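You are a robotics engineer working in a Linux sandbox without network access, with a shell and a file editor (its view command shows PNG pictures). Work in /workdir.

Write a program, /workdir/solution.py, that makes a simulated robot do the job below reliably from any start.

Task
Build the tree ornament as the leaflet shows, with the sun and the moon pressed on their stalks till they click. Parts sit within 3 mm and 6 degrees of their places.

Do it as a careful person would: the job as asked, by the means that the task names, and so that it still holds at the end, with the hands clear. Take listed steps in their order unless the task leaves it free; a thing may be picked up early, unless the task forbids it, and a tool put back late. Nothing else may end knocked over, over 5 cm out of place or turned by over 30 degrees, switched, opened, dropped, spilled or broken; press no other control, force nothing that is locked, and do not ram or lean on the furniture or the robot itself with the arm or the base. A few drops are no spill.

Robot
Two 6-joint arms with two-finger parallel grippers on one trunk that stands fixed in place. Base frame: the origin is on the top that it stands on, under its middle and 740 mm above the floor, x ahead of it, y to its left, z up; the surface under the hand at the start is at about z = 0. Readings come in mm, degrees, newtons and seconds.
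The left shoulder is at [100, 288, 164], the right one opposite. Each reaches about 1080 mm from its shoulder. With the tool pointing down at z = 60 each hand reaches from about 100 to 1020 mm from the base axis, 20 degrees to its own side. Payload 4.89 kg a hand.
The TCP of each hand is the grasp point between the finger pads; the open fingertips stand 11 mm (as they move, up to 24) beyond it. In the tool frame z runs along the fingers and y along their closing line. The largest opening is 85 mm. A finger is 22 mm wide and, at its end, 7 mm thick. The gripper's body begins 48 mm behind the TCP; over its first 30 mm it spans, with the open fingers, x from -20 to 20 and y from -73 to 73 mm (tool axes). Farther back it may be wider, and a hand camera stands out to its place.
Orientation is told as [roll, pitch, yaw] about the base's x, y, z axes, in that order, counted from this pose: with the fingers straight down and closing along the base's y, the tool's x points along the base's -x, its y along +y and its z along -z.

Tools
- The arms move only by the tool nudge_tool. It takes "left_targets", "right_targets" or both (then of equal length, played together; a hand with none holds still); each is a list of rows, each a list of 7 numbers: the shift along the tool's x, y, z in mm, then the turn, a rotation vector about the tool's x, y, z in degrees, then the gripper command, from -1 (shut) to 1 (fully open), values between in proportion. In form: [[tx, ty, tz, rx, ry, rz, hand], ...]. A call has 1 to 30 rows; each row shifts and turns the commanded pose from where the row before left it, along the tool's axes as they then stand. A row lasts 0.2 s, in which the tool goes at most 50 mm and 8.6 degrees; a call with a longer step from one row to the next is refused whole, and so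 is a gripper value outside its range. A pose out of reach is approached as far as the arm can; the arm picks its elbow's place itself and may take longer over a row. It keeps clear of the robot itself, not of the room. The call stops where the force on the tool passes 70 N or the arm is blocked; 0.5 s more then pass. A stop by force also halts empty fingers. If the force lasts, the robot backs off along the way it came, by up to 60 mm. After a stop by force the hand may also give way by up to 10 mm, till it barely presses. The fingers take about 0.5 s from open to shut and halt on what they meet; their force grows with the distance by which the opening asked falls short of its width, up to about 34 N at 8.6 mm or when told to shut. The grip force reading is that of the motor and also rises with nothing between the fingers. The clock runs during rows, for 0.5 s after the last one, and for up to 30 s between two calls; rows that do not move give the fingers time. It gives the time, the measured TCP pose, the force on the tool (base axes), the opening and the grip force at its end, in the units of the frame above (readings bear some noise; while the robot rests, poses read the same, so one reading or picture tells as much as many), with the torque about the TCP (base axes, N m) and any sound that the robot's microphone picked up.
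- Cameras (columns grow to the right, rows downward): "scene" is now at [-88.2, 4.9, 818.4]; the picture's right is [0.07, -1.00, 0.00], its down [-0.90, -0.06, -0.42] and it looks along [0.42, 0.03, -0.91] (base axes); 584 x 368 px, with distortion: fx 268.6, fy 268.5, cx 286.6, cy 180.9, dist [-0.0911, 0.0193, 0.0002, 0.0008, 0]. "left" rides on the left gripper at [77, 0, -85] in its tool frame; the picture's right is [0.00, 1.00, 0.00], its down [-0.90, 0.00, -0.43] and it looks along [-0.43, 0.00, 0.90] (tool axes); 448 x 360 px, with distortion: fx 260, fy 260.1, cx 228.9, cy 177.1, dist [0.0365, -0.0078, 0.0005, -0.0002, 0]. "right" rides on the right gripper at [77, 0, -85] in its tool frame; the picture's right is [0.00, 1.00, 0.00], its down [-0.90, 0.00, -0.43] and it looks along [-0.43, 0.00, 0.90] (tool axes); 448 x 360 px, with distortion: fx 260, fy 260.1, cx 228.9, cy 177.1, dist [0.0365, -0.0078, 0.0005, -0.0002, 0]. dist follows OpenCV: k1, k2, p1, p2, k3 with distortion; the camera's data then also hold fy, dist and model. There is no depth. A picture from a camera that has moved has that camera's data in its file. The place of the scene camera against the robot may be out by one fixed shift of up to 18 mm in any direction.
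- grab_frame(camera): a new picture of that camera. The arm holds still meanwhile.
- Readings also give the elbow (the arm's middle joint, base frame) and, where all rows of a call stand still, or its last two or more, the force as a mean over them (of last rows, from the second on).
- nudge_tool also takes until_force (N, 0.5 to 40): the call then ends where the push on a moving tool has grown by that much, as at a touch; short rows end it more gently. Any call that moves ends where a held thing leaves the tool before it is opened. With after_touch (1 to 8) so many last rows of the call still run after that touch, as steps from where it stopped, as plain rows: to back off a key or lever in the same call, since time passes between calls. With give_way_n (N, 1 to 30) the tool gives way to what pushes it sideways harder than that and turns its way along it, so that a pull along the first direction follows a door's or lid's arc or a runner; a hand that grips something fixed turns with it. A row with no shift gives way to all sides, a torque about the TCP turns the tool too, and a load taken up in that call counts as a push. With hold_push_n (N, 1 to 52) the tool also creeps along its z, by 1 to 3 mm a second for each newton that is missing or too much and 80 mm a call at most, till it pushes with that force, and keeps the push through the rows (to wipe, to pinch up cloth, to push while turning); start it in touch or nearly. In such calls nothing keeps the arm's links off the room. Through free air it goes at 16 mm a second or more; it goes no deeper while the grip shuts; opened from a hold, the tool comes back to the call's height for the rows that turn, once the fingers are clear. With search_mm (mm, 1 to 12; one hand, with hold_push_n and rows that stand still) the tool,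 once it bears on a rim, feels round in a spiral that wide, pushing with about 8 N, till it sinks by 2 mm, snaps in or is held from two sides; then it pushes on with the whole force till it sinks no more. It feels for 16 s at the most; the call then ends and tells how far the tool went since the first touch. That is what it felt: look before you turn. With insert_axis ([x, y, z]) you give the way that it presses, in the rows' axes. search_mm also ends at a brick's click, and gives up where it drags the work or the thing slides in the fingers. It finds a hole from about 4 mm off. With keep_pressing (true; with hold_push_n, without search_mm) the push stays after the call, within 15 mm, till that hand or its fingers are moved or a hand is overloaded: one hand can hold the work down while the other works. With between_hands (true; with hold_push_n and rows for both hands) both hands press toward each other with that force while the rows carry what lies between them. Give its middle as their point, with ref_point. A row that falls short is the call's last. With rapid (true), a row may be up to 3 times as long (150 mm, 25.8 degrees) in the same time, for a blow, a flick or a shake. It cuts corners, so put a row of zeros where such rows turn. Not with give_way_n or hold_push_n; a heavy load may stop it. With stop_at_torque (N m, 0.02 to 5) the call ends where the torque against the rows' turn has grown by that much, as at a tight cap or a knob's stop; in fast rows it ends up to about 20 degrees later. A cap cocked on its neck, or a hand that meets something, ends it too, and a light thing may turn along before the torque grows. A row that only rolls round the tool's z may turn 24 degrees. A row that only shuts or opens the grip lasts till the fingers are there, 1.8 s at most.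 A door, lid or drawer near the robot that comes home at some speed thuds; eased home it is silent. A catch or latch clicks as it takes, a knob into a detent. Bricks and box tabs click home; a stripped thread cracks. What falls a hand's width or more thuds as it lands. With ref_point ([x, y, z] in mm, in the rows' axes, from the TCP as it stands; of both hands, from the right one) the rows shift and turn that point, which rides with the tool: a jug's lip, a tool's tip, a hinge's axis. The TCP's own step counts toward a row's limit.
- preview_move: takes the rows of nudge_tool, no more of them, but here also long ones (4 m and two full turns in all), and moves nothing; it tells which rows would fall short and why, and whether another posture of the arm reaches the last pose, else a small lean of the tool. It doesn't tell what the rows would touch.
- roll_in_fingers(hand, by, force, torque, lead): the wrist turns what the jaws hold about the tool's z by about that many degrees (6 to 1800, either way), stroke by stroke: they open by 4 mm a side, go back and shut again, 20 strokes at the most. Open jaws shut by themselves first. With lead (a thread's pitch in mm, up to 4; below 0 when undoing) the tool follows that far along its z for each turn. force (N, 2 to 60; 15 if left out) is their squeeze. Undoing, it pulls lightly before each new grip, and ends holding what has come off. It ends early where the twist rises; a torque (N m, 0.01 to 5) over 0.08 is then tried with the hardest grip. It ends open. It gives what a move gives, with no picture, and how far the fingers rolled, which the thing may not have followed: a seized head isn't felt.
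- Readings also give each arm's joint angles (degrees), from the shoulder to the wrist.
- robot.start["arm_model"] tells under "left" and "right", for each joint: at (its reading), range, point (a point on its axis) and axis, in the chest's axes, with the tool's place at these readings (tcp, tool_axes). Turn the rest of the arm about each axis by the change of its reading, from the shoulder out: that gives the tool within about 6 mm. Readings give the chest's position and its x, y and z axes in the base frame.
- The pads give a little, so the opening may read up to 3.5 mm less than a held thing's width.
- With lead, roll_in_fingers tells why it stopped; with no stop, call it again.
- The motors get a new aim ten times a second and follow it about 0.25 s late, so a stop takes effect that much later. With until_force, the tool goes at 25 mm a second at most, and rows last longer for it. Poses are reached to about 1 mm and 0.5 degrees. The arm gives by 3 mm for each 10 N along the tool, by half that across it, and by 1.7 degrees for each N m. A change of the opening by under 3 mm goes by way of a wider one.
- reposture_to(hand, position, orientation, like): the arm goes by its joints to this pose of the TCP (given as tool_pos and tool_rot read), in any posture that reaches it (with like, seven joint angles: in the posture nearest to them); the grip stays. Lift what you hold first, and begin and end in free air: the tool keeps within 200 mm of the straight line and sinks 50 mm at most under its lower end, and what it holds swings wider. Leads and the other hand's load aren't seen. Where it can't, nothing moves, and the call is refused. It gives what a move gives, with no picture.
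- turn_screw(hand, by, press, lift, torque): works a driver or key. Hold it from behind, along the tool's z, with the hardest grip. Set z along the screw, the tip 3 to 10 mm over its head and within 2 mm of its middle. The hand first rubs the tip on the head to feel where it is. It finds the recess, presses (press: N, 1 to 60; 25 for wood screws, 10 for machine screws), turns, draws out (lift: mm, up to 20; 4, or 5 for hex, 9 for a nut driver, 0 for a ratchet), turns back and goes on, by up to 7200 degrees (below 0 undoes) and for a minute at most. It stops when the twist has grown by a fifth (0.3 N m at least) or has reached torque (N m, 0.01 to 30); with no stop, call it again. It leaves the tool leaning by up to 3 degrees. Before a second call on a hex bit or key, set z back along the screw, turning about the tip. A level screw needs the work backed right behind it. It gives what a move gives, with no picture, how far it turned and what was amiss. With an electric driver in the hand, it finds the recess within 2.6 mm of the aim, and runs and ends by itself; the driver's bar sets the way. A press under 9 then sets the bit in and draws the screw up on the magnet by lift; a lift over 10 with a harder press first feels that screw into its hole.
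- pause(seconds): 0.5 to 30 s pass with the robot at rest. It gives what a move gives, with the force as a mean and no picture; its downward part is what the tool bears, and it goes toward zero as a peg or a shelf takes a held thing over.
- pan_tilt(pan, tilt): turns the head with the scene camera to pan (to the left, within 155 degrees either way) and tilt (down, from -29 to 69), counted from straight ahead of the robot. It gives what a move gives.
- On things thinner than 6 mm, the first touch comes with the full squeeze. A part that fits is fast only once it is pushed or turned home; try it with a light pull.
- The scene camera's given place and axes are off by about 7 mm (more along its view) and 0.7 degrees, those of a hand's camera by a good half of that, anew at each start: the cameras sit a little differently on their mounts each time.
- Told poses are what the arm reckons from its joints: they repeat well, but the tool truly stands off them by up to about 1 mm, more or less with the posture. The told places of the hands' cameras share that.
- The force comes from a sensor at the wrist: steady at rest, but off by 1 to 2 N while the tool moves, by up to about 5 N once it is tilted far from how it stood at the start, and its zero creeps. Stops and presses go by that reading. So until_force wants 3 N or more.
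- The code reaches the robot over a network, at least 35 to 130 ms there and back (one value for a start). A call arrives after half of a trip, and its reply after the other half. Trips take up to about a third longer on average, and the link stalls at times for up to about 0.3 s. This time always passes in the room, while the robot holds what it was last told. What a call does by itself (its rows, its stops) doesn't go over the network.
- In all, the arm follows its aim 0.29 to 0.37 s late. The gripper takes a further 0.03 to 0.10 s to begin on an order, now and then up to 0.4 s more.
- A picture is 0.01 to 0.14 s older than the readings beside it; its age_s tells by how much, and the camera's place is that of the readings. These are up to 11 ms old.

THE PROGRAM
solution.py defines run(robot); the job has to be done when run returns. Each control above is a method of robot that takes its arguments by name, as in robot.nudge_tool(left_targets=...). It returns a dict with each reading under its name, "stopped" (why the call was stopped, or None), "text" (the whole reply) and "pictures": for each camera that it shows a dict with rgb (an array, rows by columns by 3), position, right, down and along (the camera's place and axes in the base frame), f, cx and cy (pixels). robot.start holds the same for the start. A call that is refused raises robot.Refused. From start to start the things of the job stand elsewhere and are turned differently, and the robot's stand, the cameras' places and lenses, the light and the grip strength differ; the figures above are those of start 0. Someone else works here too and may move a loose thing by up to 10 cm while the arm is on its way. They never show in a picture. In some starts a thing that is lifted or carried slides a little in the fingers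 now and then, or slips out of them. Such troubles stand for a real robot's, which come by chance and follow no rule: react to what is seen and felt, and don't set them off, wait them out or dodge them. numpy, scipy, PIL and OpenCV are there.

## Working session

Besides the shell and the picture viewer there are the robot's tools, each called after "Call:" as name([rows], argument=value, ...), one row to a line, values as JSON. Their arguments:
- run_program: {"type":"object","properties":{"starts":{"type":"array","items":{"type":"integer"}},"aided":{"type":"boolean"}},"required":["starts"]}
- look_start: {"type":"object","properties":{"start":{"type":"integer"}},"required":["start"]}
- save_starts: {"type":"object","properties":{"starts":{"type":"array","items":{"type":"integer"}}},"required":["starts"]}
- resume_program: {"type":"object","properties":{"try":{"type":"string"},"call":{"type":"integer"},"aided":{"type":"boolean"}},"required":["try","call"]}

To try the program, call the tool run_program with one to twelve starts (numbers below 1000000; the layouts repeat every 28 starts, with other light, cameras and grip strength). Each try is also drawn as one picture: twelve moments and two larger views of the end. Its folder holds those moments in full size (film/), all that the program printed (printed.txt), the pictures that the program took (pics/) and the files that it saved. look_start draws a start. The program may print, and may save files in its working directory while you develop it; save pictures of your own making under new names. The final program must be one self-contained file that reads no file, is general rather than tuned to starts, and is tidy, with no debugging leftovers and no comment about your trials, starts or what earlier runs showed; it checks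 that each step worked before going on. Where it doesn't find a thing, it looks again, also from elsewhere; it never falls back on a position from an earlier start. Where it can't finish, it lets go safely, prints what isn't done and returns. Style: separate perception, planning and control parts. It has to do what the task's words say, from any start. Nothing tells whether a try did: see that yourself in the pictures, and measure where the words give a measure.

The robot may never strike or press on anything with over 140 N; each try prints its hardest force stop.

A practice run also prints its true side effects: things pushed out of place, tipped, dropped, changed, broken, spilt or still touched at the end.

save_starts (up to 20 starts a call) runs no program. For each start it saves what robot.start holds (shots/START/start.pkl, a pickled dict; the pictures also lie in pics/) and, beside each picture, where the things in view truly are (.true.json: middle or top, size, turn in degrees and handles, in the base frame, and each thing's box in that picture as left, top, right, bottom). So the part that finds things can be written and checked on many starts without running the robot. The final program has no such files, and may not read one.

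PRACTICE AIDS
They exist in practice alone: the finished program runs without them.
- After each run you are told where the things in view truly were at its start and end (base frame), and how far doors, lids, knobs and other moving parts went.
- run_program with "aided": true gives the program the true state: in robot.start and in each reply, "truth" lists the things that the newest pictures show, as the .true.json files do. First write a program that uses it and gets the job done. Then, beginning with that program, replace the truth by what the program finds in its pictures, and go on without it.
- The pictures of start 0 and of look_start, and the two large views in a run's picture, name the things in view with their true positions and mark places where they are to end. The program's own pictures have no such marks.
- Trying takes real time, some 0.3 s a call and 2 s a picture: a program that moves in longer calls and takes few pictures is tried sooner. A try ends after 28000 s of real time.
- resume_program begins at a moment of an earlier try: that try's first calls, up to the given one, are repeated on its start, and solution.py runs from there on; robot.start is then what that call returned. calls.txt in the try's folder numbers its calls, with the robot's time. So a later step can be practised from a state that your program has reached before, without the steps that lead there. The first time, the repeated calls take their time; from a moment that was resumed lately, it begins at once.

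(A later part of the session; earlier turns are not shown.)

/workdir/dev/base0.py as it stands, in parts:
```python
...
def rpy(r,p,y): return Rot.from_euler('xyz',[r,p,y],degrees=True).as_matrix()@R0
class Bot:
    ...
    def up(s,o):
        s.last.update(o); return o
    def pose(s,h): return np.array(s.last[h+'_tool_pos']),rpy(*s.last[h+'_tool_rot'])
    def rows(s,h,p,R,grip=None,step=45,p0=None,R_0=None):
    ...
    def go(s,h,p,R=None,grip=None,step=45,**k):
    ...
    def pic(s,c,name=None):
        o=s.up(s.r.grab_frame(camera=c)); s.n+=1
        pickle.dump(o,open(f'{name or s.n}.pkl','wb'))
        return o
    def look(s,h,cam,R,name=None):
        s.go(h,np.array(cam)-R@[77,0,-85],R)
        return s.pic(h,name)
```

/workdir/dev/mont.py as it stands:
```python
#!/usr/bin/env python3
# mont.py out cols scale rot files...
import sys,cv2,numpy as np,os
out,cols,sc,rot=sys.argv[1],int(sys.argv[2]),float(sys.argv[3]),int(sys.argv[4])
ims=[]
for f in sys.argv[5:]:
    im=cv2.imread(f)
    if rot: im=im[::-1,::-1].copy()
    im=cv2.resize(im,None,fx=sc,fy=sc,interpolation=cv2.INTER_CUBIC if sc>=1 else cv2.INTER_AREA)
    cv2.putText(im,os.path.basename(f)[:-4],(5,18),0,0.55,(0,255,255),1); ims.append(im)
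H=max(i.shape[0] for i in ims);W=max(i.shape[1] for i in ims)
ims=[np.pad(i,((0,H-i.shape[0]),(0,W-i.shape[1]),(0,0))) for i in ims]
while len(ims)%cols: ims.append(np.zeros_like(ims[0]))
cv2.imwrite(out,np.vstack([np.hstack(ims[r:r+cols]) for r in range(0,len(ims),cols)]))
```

View /workdir/v/a.png

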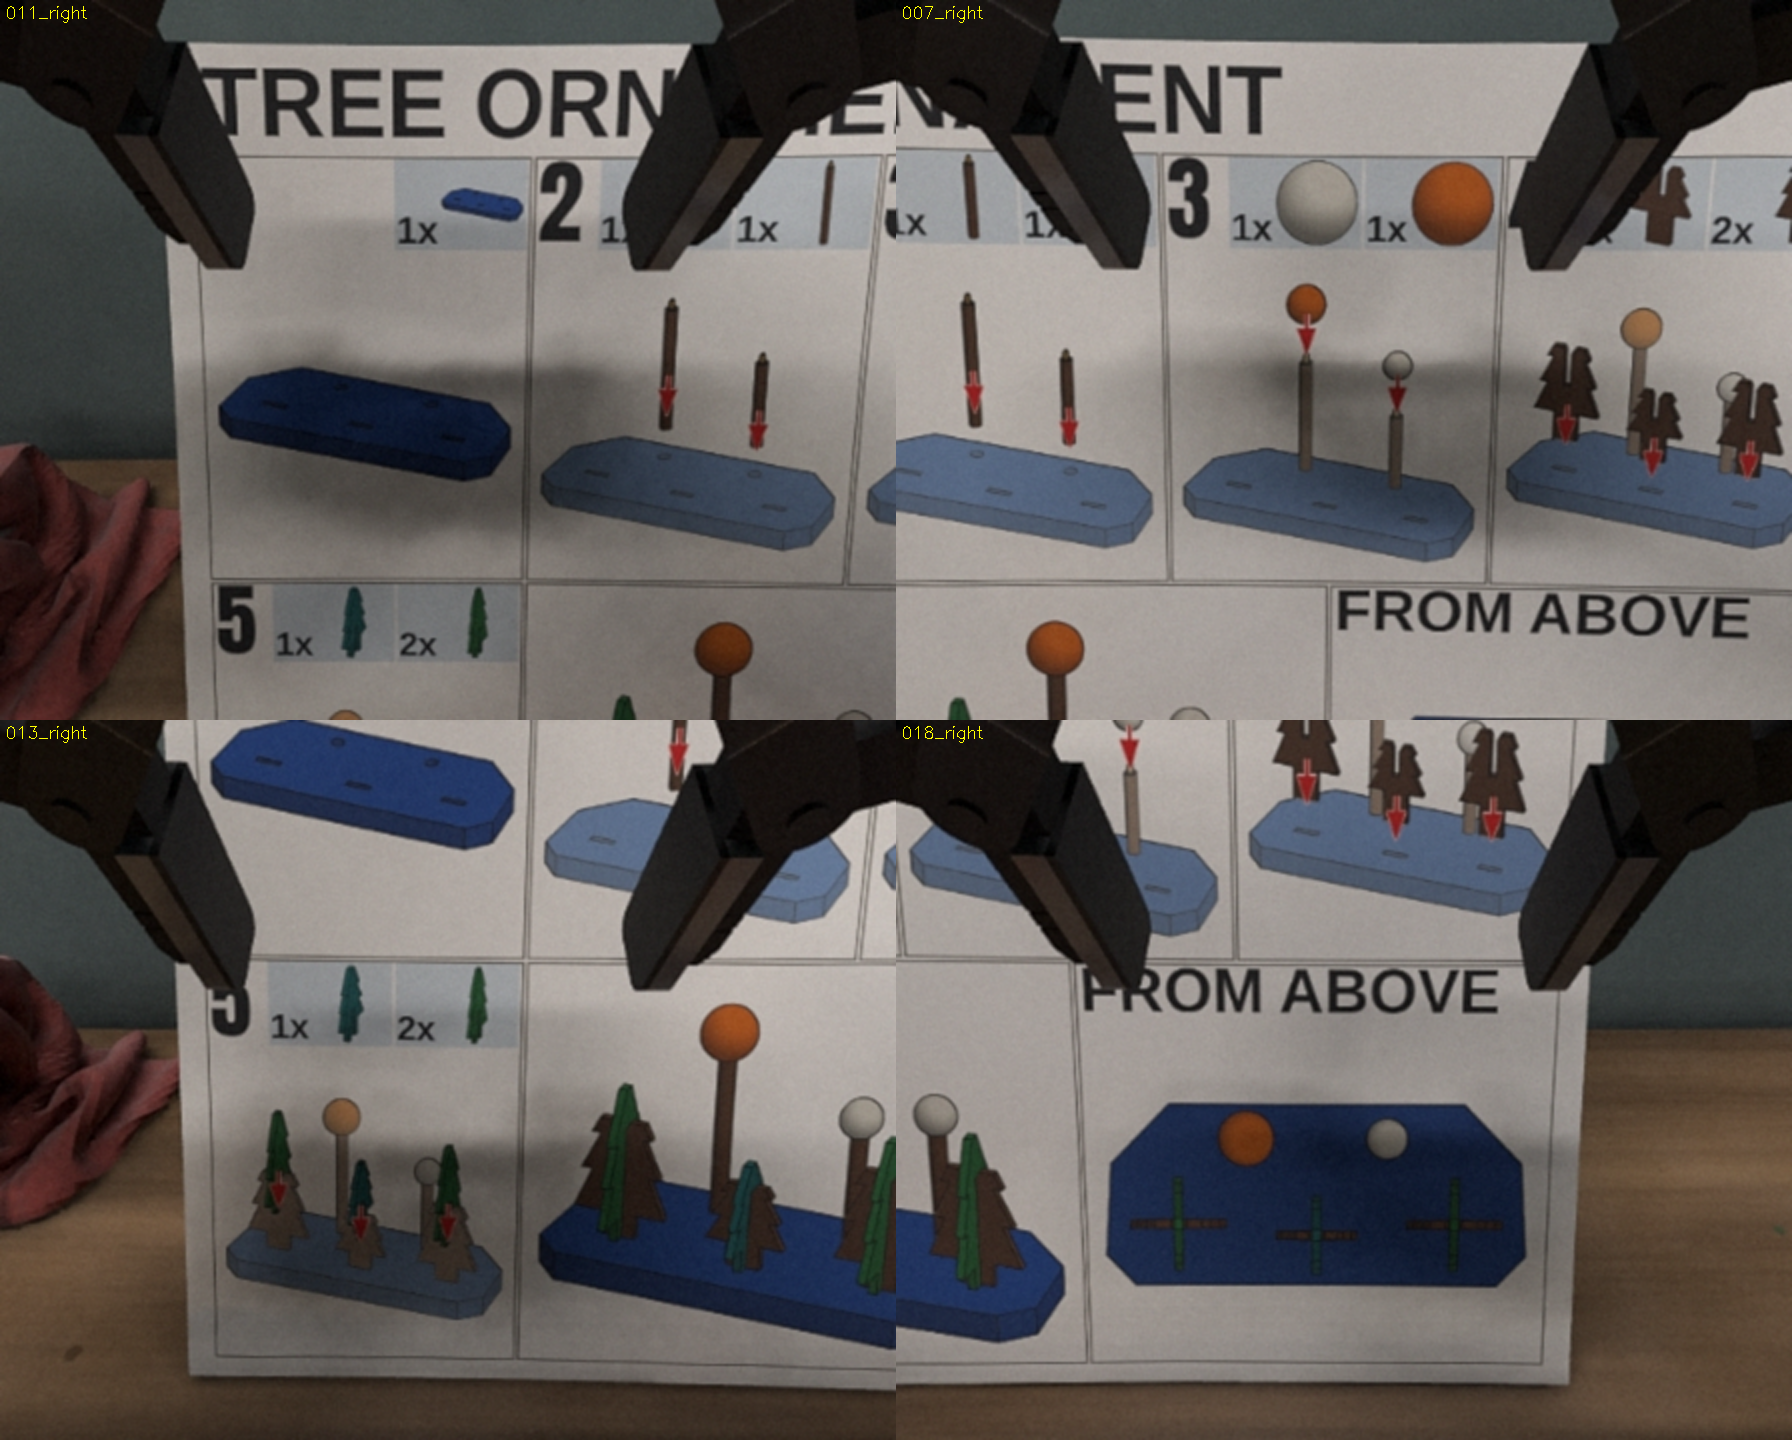

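View /workdir/v/b.png

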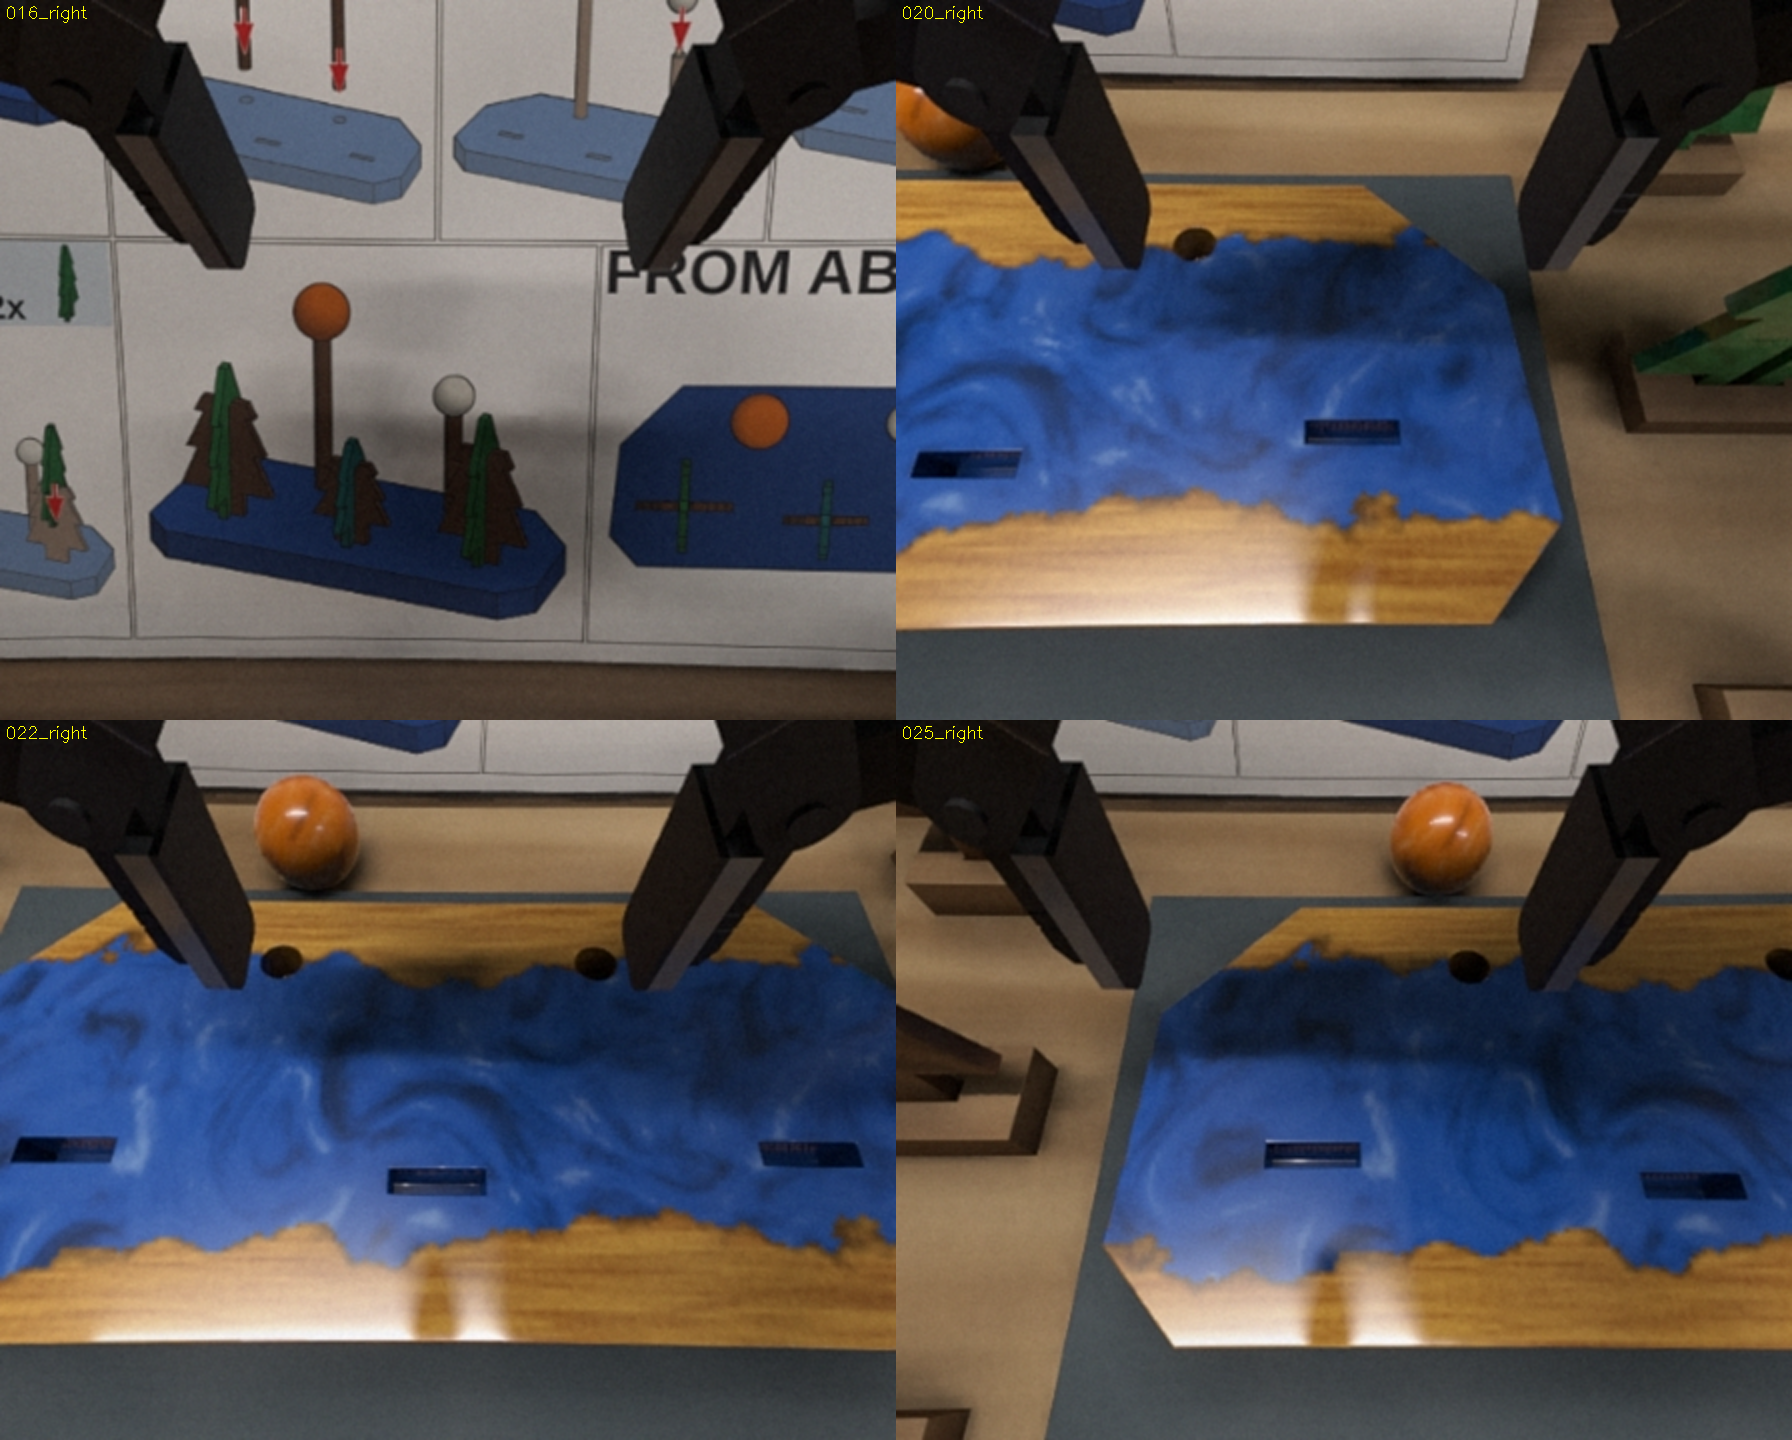

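View /workdir/v/c.png

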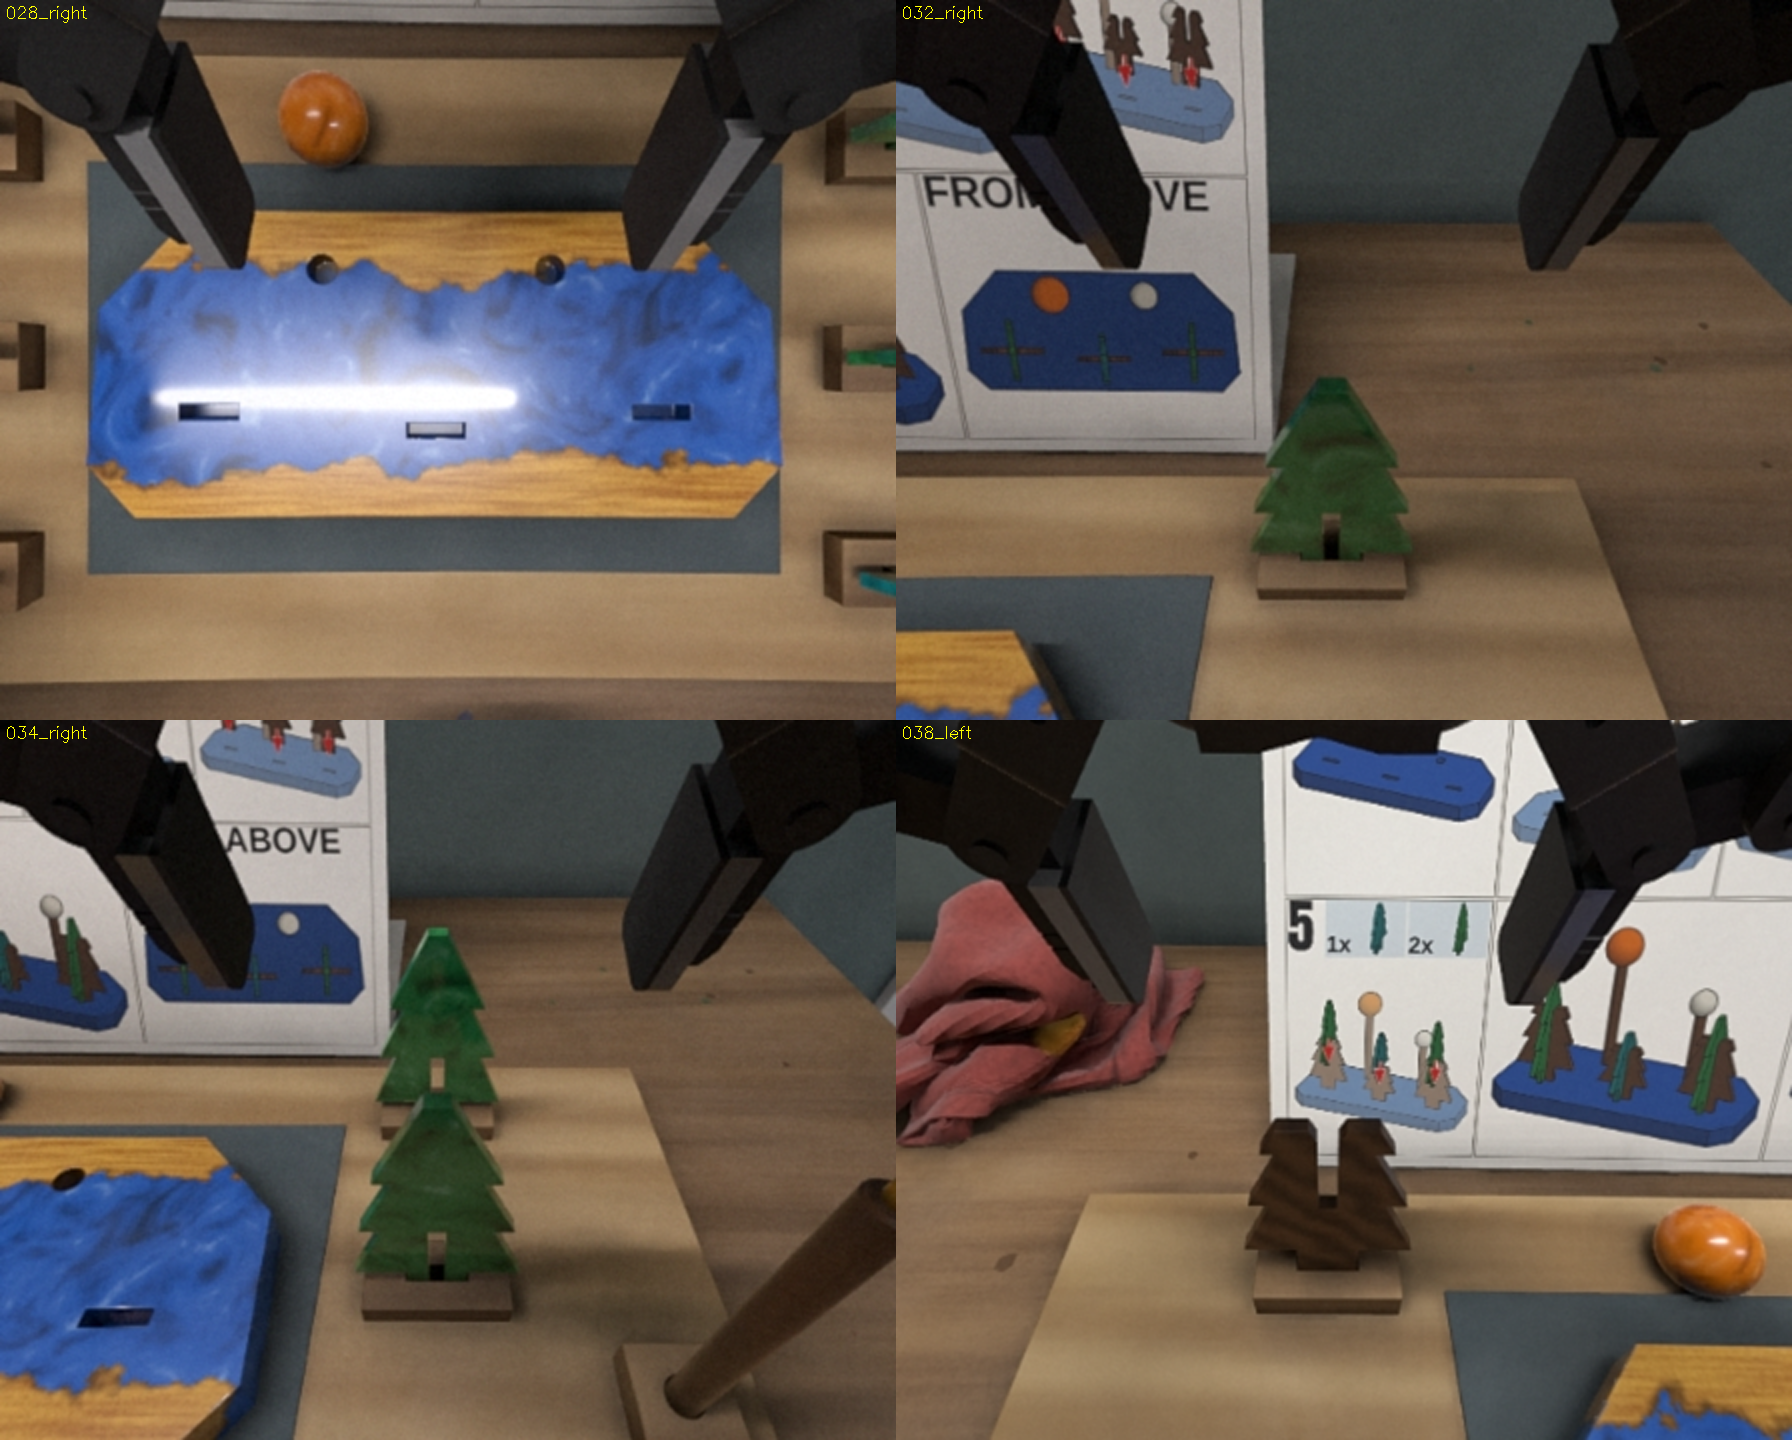

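```bash
cd /workdir; cat dev/base0.py - > solution.py <<'E'
def aim(target,dist,R):
    al=R@np.array([-0.43,0,0.903]); return np.array(target,float)-dist*al
def run(robot):
    b=Bot(robot)
    def raw(h,rows,**k):
        o=b.up(robot.nudge_tool(**{h+'_targets':rows},**k)); print('raw',rows[0],len(rows),o['time'],o[h+'_tool_pos'],o[h+'_tool_rot'],o[h+'_ft_force'],o[h+'_opening'],o[h+'_grip_force'],o['stopped'])
    h='right'
    b.go(h,[337,-30,200],rpy(0,0,0))
    for i in range(3): raw(h,[[0,0,0,0,0,0,1]])
    o=b.up(robot.pause(seconds=2)); print(o[h+'_tool_pos'],o[h+'_tool_rot'])
    for i in range(4): raw(h,[[0.3,0,0,0,0,0,1]])
    for i in range(4): raw(h,[[-0.3,0,0,0,0,0,1]])
    for i in range(2): raw(h,[[0,2,0,0,0,0,1]])
    for i in range(2): raw(h,[[0,0,10,0,0,0,1]]*2)
    for i in range(2): raw(h,[[0,0,-2,0,0,0,1]]*10)
    C=[337,-30,40]
    for yaw,pit,d in ((0,0,230),(0,-15,200),(45,0,230),(90,0,230),(90,15,230),(-45,10,230),(-90,0,230),(-135,10,230)):
        R=rpy(0,pit,yaw); b.go(h,aim(C,d,R)-R@[77,0,-85],R); raw(h,[[0,0,0,0,0,0,1]]); b.pic(h,f'cal_r_{yaw}_{pit}')
    b.go(h,[250,50,220],rpy(0,0,0))
    for yaw in (0,90,150):
        R=rpy(0,0,yaw); b.look(h,aim([101,150,18],200,R),R,f'sun{yaw}')
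    b.go(h,[330,-240,300],rpy(0,0,90))
    h='left'
    b.go(h,[400,200,330],rpy(0,0,0))
    for yaw,pit,d in ((0,0,230),(0,-15,200),(-45,0,230),(-90,0,230),(45,10,230),(90,0,230)):
        R=rpy(0,pit,yaw); b.go(h,aim(C,d,R)-R@[77,0,-85],R); raw(h,[[0,0,0,0,0,0,1]]); b.pic(h,f'cal_l_{yaw}_{pit}')
    b.go(h,[380,200,330],rpy(0,0,0))
    R=rpy(0,-64.6,-90)
    b.go(h,np.array([400,200,330])-R@[77,0,-85],R)
    h='right'
    for name,p in (('green',[340,-240,112]),('teal',[245,-240,80]),('long',[295,-325,120])):
        R=rpy(0,0,90) if name!='long' else rpy(0,0,0)
        b.go(h,[p[0],p[1],250],R,grip=-0.2); b.go(h,p,R,step=20); b.pic(h,name+'_pre')
        b.go(h,p,R,grip=-1); b.pic(h,name+'_grip'); b.go(h,[p[0],p[1],p[2]+25],R,step=5); b.go(h,[p[0],p[1],300],R)
        b.go(h,[400,45,350],rpy(0,0,0)); raw(h,[[0,0,0,0,0,0,-1]]); b.pic('left',name+'_face'); b.pic(h,name+'_own')
        if name=='green': b.pic('scene','scene')
        b.go(h,[400,45,350],rpy(0,0,80)); raw(h,[[0,0,0,0,0,0,-1]]); b.pic('left',name+'_side')
        b.go(h,[p[0],p[1],300],R); b.go(h,[p[0],p[1],p[2]+25],R); raw(h,[[0,0,0,0,0,0,-1]]); o=b.go(h,p,R,step=4,until_force=6); print(o['text'][-300:])
        if o['stopped'] or o[h+'_tool_pos'][2]>p[2]+3:
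            o=b.up(robot.nudge_tool(right_targets=[[0,0,0,0,0,0,-1]]*3,hold_push_n=10,search_mm=3)); print(o['text'])
        b.go(h,b.pose(h)[0],R,grip=-0.2); b.go(h,[p[0],p[1],250],R)
    print('.'*2500)
E
```

```text
(no output)
```

Call:
run_program(starts=[2], aided=true)

```text
start 2: the program ran to its end; ended at 172 s after 134 calls; force stops 0; side effects: none; picture: runs/005_start2/film.png
truly, at the start (base frame, mm): tall wooden tree half middle [435.0, 180.0, 66.0], turned -90.0 degrees; green resin tree half middle [435.0, -240.0, 72.0], turned -90.0 degrees; short wooden tree half middle [245.0, 180.0, 53.0], turned -90.0 degrees; teal resin tree half middle [245.0, -240.0, 54.0], turned -90.0 degrees; tall wooden tree half middle [340.0, 180.0, 66.0], turned -90.0 degrees; green resin tree half middle [340.0, -240.0, 72.0], turned -90.0 degrees; long walnut stalk middle [295.0, -325.0, 86.0], turned -90.0 degrees; short walnut stalk middle [295.0, 265.0, 66.0], turned -90.0 degrees; orange sun ball middle [101.0, 170.0, 18.0], turned -105.0 degrees; white moon ball middle [448.0, -62.0, 27.0], turned -81.0 degrees; red t-shirt middle [618.0, 377.0, 31.0], its own corners (two of the hem, then the upper outer ends) [[695.0, 384.0, 1.0], [623.0, 374.0, 1.0], [567.0, 478.0, 1.0], [672.0, 302.0, 1.0]], the middle of its top edge [533.0, 401.0, 5.0], 20% lying open; ornament leaflet middle [623.0, -29.0, 133.0], turned -89.0 degrees; blue ornament base middle [337.0, -30.0, 28.0], turned -90.0 degrees; ornament parts board middle [335.0, -30.0, 15.0], turned -90.0 degrees
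truly, at the end (base frame, mm): tall wooden tree half middle [435.0, 180.0, 66.0], turned -90.0 degrees; green resin tree half middle [435.0, -240.0, 72.0], turned -90.0 degrees; short wooden tree half middle [245.0, 180.0, 53.0], turned -90.0 degrees; teal resin tree half middle [244.0, -240.0, 54.0], turned -90.0 degrees; tall wooden tree half middle [340.0, 180.0, 66.0], turned -90.0 degrees; green resin tree half middle [340.0, -240.0, 72.0], turned -90.0 degrees; long walnut stalk middle [295.0, -325.0, 86.0], turned -90.0 degrees; short walnut stalk middle [295.0, 265.0, 66.0], turned -90.0 degrees; orange sun ball middle [101.0, 170.0, 18.0], turned -105.0 degrees; white moon ball middle [448.0, -62.0, 27.0], turned -81.0 degrees; blue ornament base middle [337.0, -30.0, 28.0], turned -90.0 degrees; ornament leaflet middle [623.0, -29.0, 133.0], turned -89.0 degrees; ornament parts board middle [335.0, -30.0, 15.0], turned -90.0 degrees
..............................................................................................................................................................................................................................................................................................................................................................................................................................................................................................................................................................................................................................................................................................................................................................................................................................................................................................................................................................................................................................................................................................................................................................................................................................................................................................................................................................................................................................................................................................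.....................................................................................................................................................................................................................................................................................................................................................................................................................................................................................................................................................................................................................................................................................................................................................................................................................................................................................................................................................................................................................................................................................................
```

```bash
cd /workdir; R=runs/005_start2; sed -n 1,19p $R/printed.txt | cut -c1-150; echo; grep -v "^raw" $R/printed.txt | sed -n '3,200p' | sed -e 's/ M\[[^]]*\]//; s/pics=.*//; s/J\[[^]]*\]//' | awk 'NR>20 && NR<36 || !/stop=None/'
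python3 - <<'E'
import pickle,cv2,glob,os
for f in glob.glob('runs/005_start2/*.pkl'):
    o=pickle.load(open(f,'rb'))
    for c,p in o['pictures'].items(): cv2.imwrite(f[:-4]+'.png',p['rgb'][...,::-1])
E
dev/mont.py v/a.png 4 1 1 $R/{green,teal,long}_{grip,face,own,side}.png $R/sun{0,90,150}.png $R/cal_r_90_0.png
```

```text
go right [337 -30 200] n=6 -> t=2.0 [336.8, -29.9, 199.8] [0.1, -0.2, 0.0] F[0.3, 0.0, -0.3] M[0.0, 0.05, 0.01] op 85.3 gf 0.0 J[38.4, -0.6, 0.0, 112.
raw [0, 0, 0, 0, 0, 0, 1] 1 2.9 [337.2, -29.9, 199.8] [0.1, -0.1, 0.0] [0.2, -0.4, -0.4] 85.3 0.0 None
raw [0, 0, 0, 0, 0, 0, 1] 1 3.8 [337.2, -29.9, 199.8] [0.1, -0.1, 0.0] [0.1, -0.2, -0.1] 85.3 0.1 None
raw [0, 0, 0, 0, 0, 0, 1] 1 4.7 [337.2, -29.9, 199.8] [0.1, -0.1, 0.0] [0.2, 0.0, -0.6] 85.3 0.0 None
[337.2, -29.9, 199.8] [0.1, -0.1, 0.0]
raw [0.3, 0, 0, 0, 0, 0, 1] 1 8.3 [337.2, -29.9, 199.8] [0.1, -0.1, 0.0] [-0.4, 0.1, -0.1] 85.3 0.1 None
raw [0.3, 0, 0, 0, 0, 0, 1] 1 9.2 [337.2, -29.9, 199.8] [0.1, -0.1, 0.0] [0.2, -0.3, -0.1] 85.3 0.1 None
raw [0.3, 0, 0, 0, 0, 0, 1] 1 10.1 [336.1, -30.0, 200.0] [0.1, -0.1, 0.0] [0.3, 0.0, 0.2] 85.3 0.0 None
raw [0.3, 0, 0, 0, 0, 0, 1] 1 11.0 [336.2, -30.0, 200.0] [0.1, -0.1, 0.0] [0.3, -0.2, 0.2] 85.3 0.2 None
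raw [-0.3, 0, 0, 0, 0, 0, 1] 1 11.9 [336.2, -30.0, 200.0] [0.1, -0.1, 0.0] [0.4, -0.2, -0.1] 85.3 0.1 None
raw [-0.3, 0, 0, 0, 0, 0, 1] 1 12.8 [336.2, -30.0, 200.0] [0.1, -0.1, 0.0] [0.0, 0.1, 0.0] 85.3 0.1 None
raw [-0.3, 0, 0, 0, 0, 0, 1] 1 13.7 [337.3, -29.9, 199.6] [0.1, -0.1, 0.0] [-0.1, 0.2, 0.0] 85.3 0.0 None
raw [-0.3, 0, 0, 0, 0, 0, 1] 1 14.6 [337.2, -29.9, 199.6] [0.1, -0.1, 0.0] [-0.1, 0.0, 0.0] 85.3 0.0 None
raw [0, 2, 0, 0, 0, 0, 1] 1 15.6 [337.1, -27.9, 199.5] [0.0, -0.1, 0.0] [0.2, -0.2, -0.2] 85.3 0.1 None
raw [0, 2, 0, 0, 0, 0, 1] 1 16.4 [337.0, -25.8, 199.6] [0.0, -0.1, 0.0] [0.0, 0.1, -0.7] 85.3 0.0 None
raw [0, 0, 10, 0, 0, 0, 1] 2 17.6 [337.0, -26.1, 179.5] [0.0, 0.0, 0.0] [0.3, -0.2, 0.0] 85.3 0.0 None
raw [0, 0, 10, 0, 0, 0, 1] 2 18.7 [336.8, -25.9, 159.7] [0.0, 0.0, 0.0] [0.2, 0.2, 0.0] 85.3 0.0 None
raw [0, 0, -2, 0, 0, 0, 1] 10 21.4 [336.8, -26.0, 180.3] [0.1, -0.1, 0.0] [-0.3, -0.9, -0.5] 85.3 0.2 None
raw [0, 0, -2, 0, 0, 0, 1] 10 24.1 [336.7, -25.9, 199.7] [0.1, -0.1, 0.0] [0.3, -0.6, -1.1] 85.3 0.1 None

go left [380 200 330] n=11 -> t=83.0 [378.0, 200.5, 329.2] [-0.2, 0.0, 0.3] F[-0.2, -0.9, -0.5] op 85.3 gf 0.2  stop=None 
go left [400.   90.2 363.1] n=13 -> t=86.4 [400.4, 90.7, 363.6] [0.3, -64.6, -90.1] F[1.5, -1.4, 1.2] op 85.3 gf 0.1  stop=None 
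go right [ 340 -240  250] n=2 -> t=88.0 [339.5, -239.6, 249.5] [0.2, 0.0, 89.8] F[-0.1, 0.5, -0.3] op 34.4 gf 0.0  stop=None 
go right [ 340 -240  112] n=7 -> t=90.2 [340.1, -240.0, 113.1] [0.0, 0.1, 90.3] F[0.0, -0.8, -0.4] op 34.4 gf 0.1  stop=None 
go right [ 340 -240  112] n=1 -> t=91.8 [340.3, -240.2, 112.9] [-0.2, 0.0, 89.8] F[0.1, -0.3, 1.8] op 6.1 gf 27.9  stop=None 
go right [ 340 -240  137] n=5 -> t=93.7 [339.8, -240.3, 135.6] [-0.1, 0.0, 89.8] F[-0.1, 0.5, -0.8] op 6.1 gf 29.1  stop=None 
go right [ 340 -240  300] n=4 -> t=95.2 [340.4, -240.2, 300.0] [0.1, 0.0, 90.3] F[0.2, -0.3, -0.5] op 6.1 gf 27.9  stop=None 
go right [400  45 350] n=11 -> t=98.1 [401.3, 45.0, 349.7] [0.0, 0.2, -0.2] F[0.6, -0.2, -0.8] op 6.1 gf 28.9  stop=None 
go right [400  45 350] n=10 -> t=102.1 [400.5, 45.0, 349.9] [-0.1, -0.1, 80.0] F[-0.2, -0.6, -1.2] op 6.1 gf 27.9  stop=None 
go right [ 340 -240  300] n=7 -> t=105.2 [340.2, -240.3, 300.2] [-0.2, 0.3, 90.2] F[0.1, -0.3, -0.7] op 6.1 gf 27.9  stop=None 
go right [ 340 -240  137] n=4 -> t=106.7 [339.6, -239.8, 136.3] [-0.1, -0.2, 90.3] F[0.0, -0.6, -0.9] op 6.1 gf 27.9  stop=None 
go right [ 340 -240  112] n=7 -> t=109.3 [340.6, -239.7, 125.9] [0.4, -0.2, 89.7] F[-0.5, -0.3, 0.5] op 6.1 gf 28.4  stop=stopped in row 5 (right hand): the force on the tool changed by as much as was asked; the commanded pose now lies on the row's line, as far along as the tool got 
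.0, -90.0]
chest position: [-0.0, -0.1, 164.1]
chest axes: [[1.0, 0.0, 0.0], [0.0, 1.0, 0.0], [0.0, 0.0, 1.0]]
head pan, tilt: [2.7, 60.5]
stopped in row 5 (right hand): the force on the tool changed by as much as was asked; the commanded pose now lies on the row's line, as far along as the tool got
time: 113.5
left_tool_pos: [400.4, 90.7, 363.4]
left_tool_rot: [0.1, -64.6, -89.9]
left_ft_force: [1.7, -1.8, 2.1]
left_mean force: [1.62, -2.02, 1.83]
left_moment: [0.36, 0.13, -0.09]
left_opening: 85.3
left_grip_force: 0.0
left_joint angles: [-4.0, -20.9, 0.0, 122.7, 93.8, 25.7, -98.8]
left_elbow: [-90.8, 402.9, 561.0]
right_tool_pos: [341.0, -240.2, 113.8]
right_tool_rot: [0.2, 0.0, 89.8]
right_ft_force: [-0.1, 0.5, 0.0]
right_mean force: [-0.47, -0.2, 5.62]
right_moment: [-0.05, -0.04, 0.0]
right_opening: 6.1
right_grip_force: 28.2
right_joint angles: [8.9, -16.6, 0.0, 139.9, 123.1, 90.0, -80.9]
right_elbow: [-61.1, -431.9, 571.1]
right joints allow a turn about the tool's z of: [250.0, -90.0]
the right tool went since the first touch: [0.3, -0.6, -12.0]
chest position: [-0.0, -0.1, 164.1]
chest axes: [[1.0, 0.0001, 0.0], [-0.0001, 1.0, 0.0], [0.0, 0.0, 1.0]]
head pan, tilt: [2.7, 60.5]
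stopped in row 3 (right hand): it sank and bears again, or is held from two sides; the commanded pose is now the measured one
 28.1
right_joint angles: [13.0, -29.6, 0.0, 152.3, 122.9, 90.1, -76.9]
right_elbow: [-145.9, -460.9, 533.0]
right joints allow a turn about the tool's z of: [250.0, -90.0]
chest position: [-0.0, -0.1, 164.1]
chest axes: [[1.0, 0.0, 0.0], [0.0, 1.0, 0.0], [0.0, 0.0, 1.0]]
head pan, tilt: [2.7, 60.5]
 29.0
right_joint angles: [-9.6, -35.5, 0.0, 147.7, 112.3, 90.2, -9.8]
right_elbow: [-181.9, -372.1, 509.9]
right joints allow a turn about the tool's z of: [180.0, -160.0]
chest position: [-0.0, -0.1, 164.1]
chest axes: [[1.0, 0.0, 0.0], [0.0, 1.0, 0.0], [0.0, 0.0, 1.0]]
head pan, tilt: [2.7, 60.5]
........................................................................................................................................................................................................................................................................................................................................................................................................................................................................................................................................................................................................................................................................................................................................................................................................................................................................................................................................................................................................................................................................................................................................................................................................................................................................................................................................................................................................................................................................................................................................................................................................................................................................................................................................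............................................................................................................................................................................................................................................................................................................................................................................................................................................................................................................................................................................................................................................................................................................................................................................................................................................................
```

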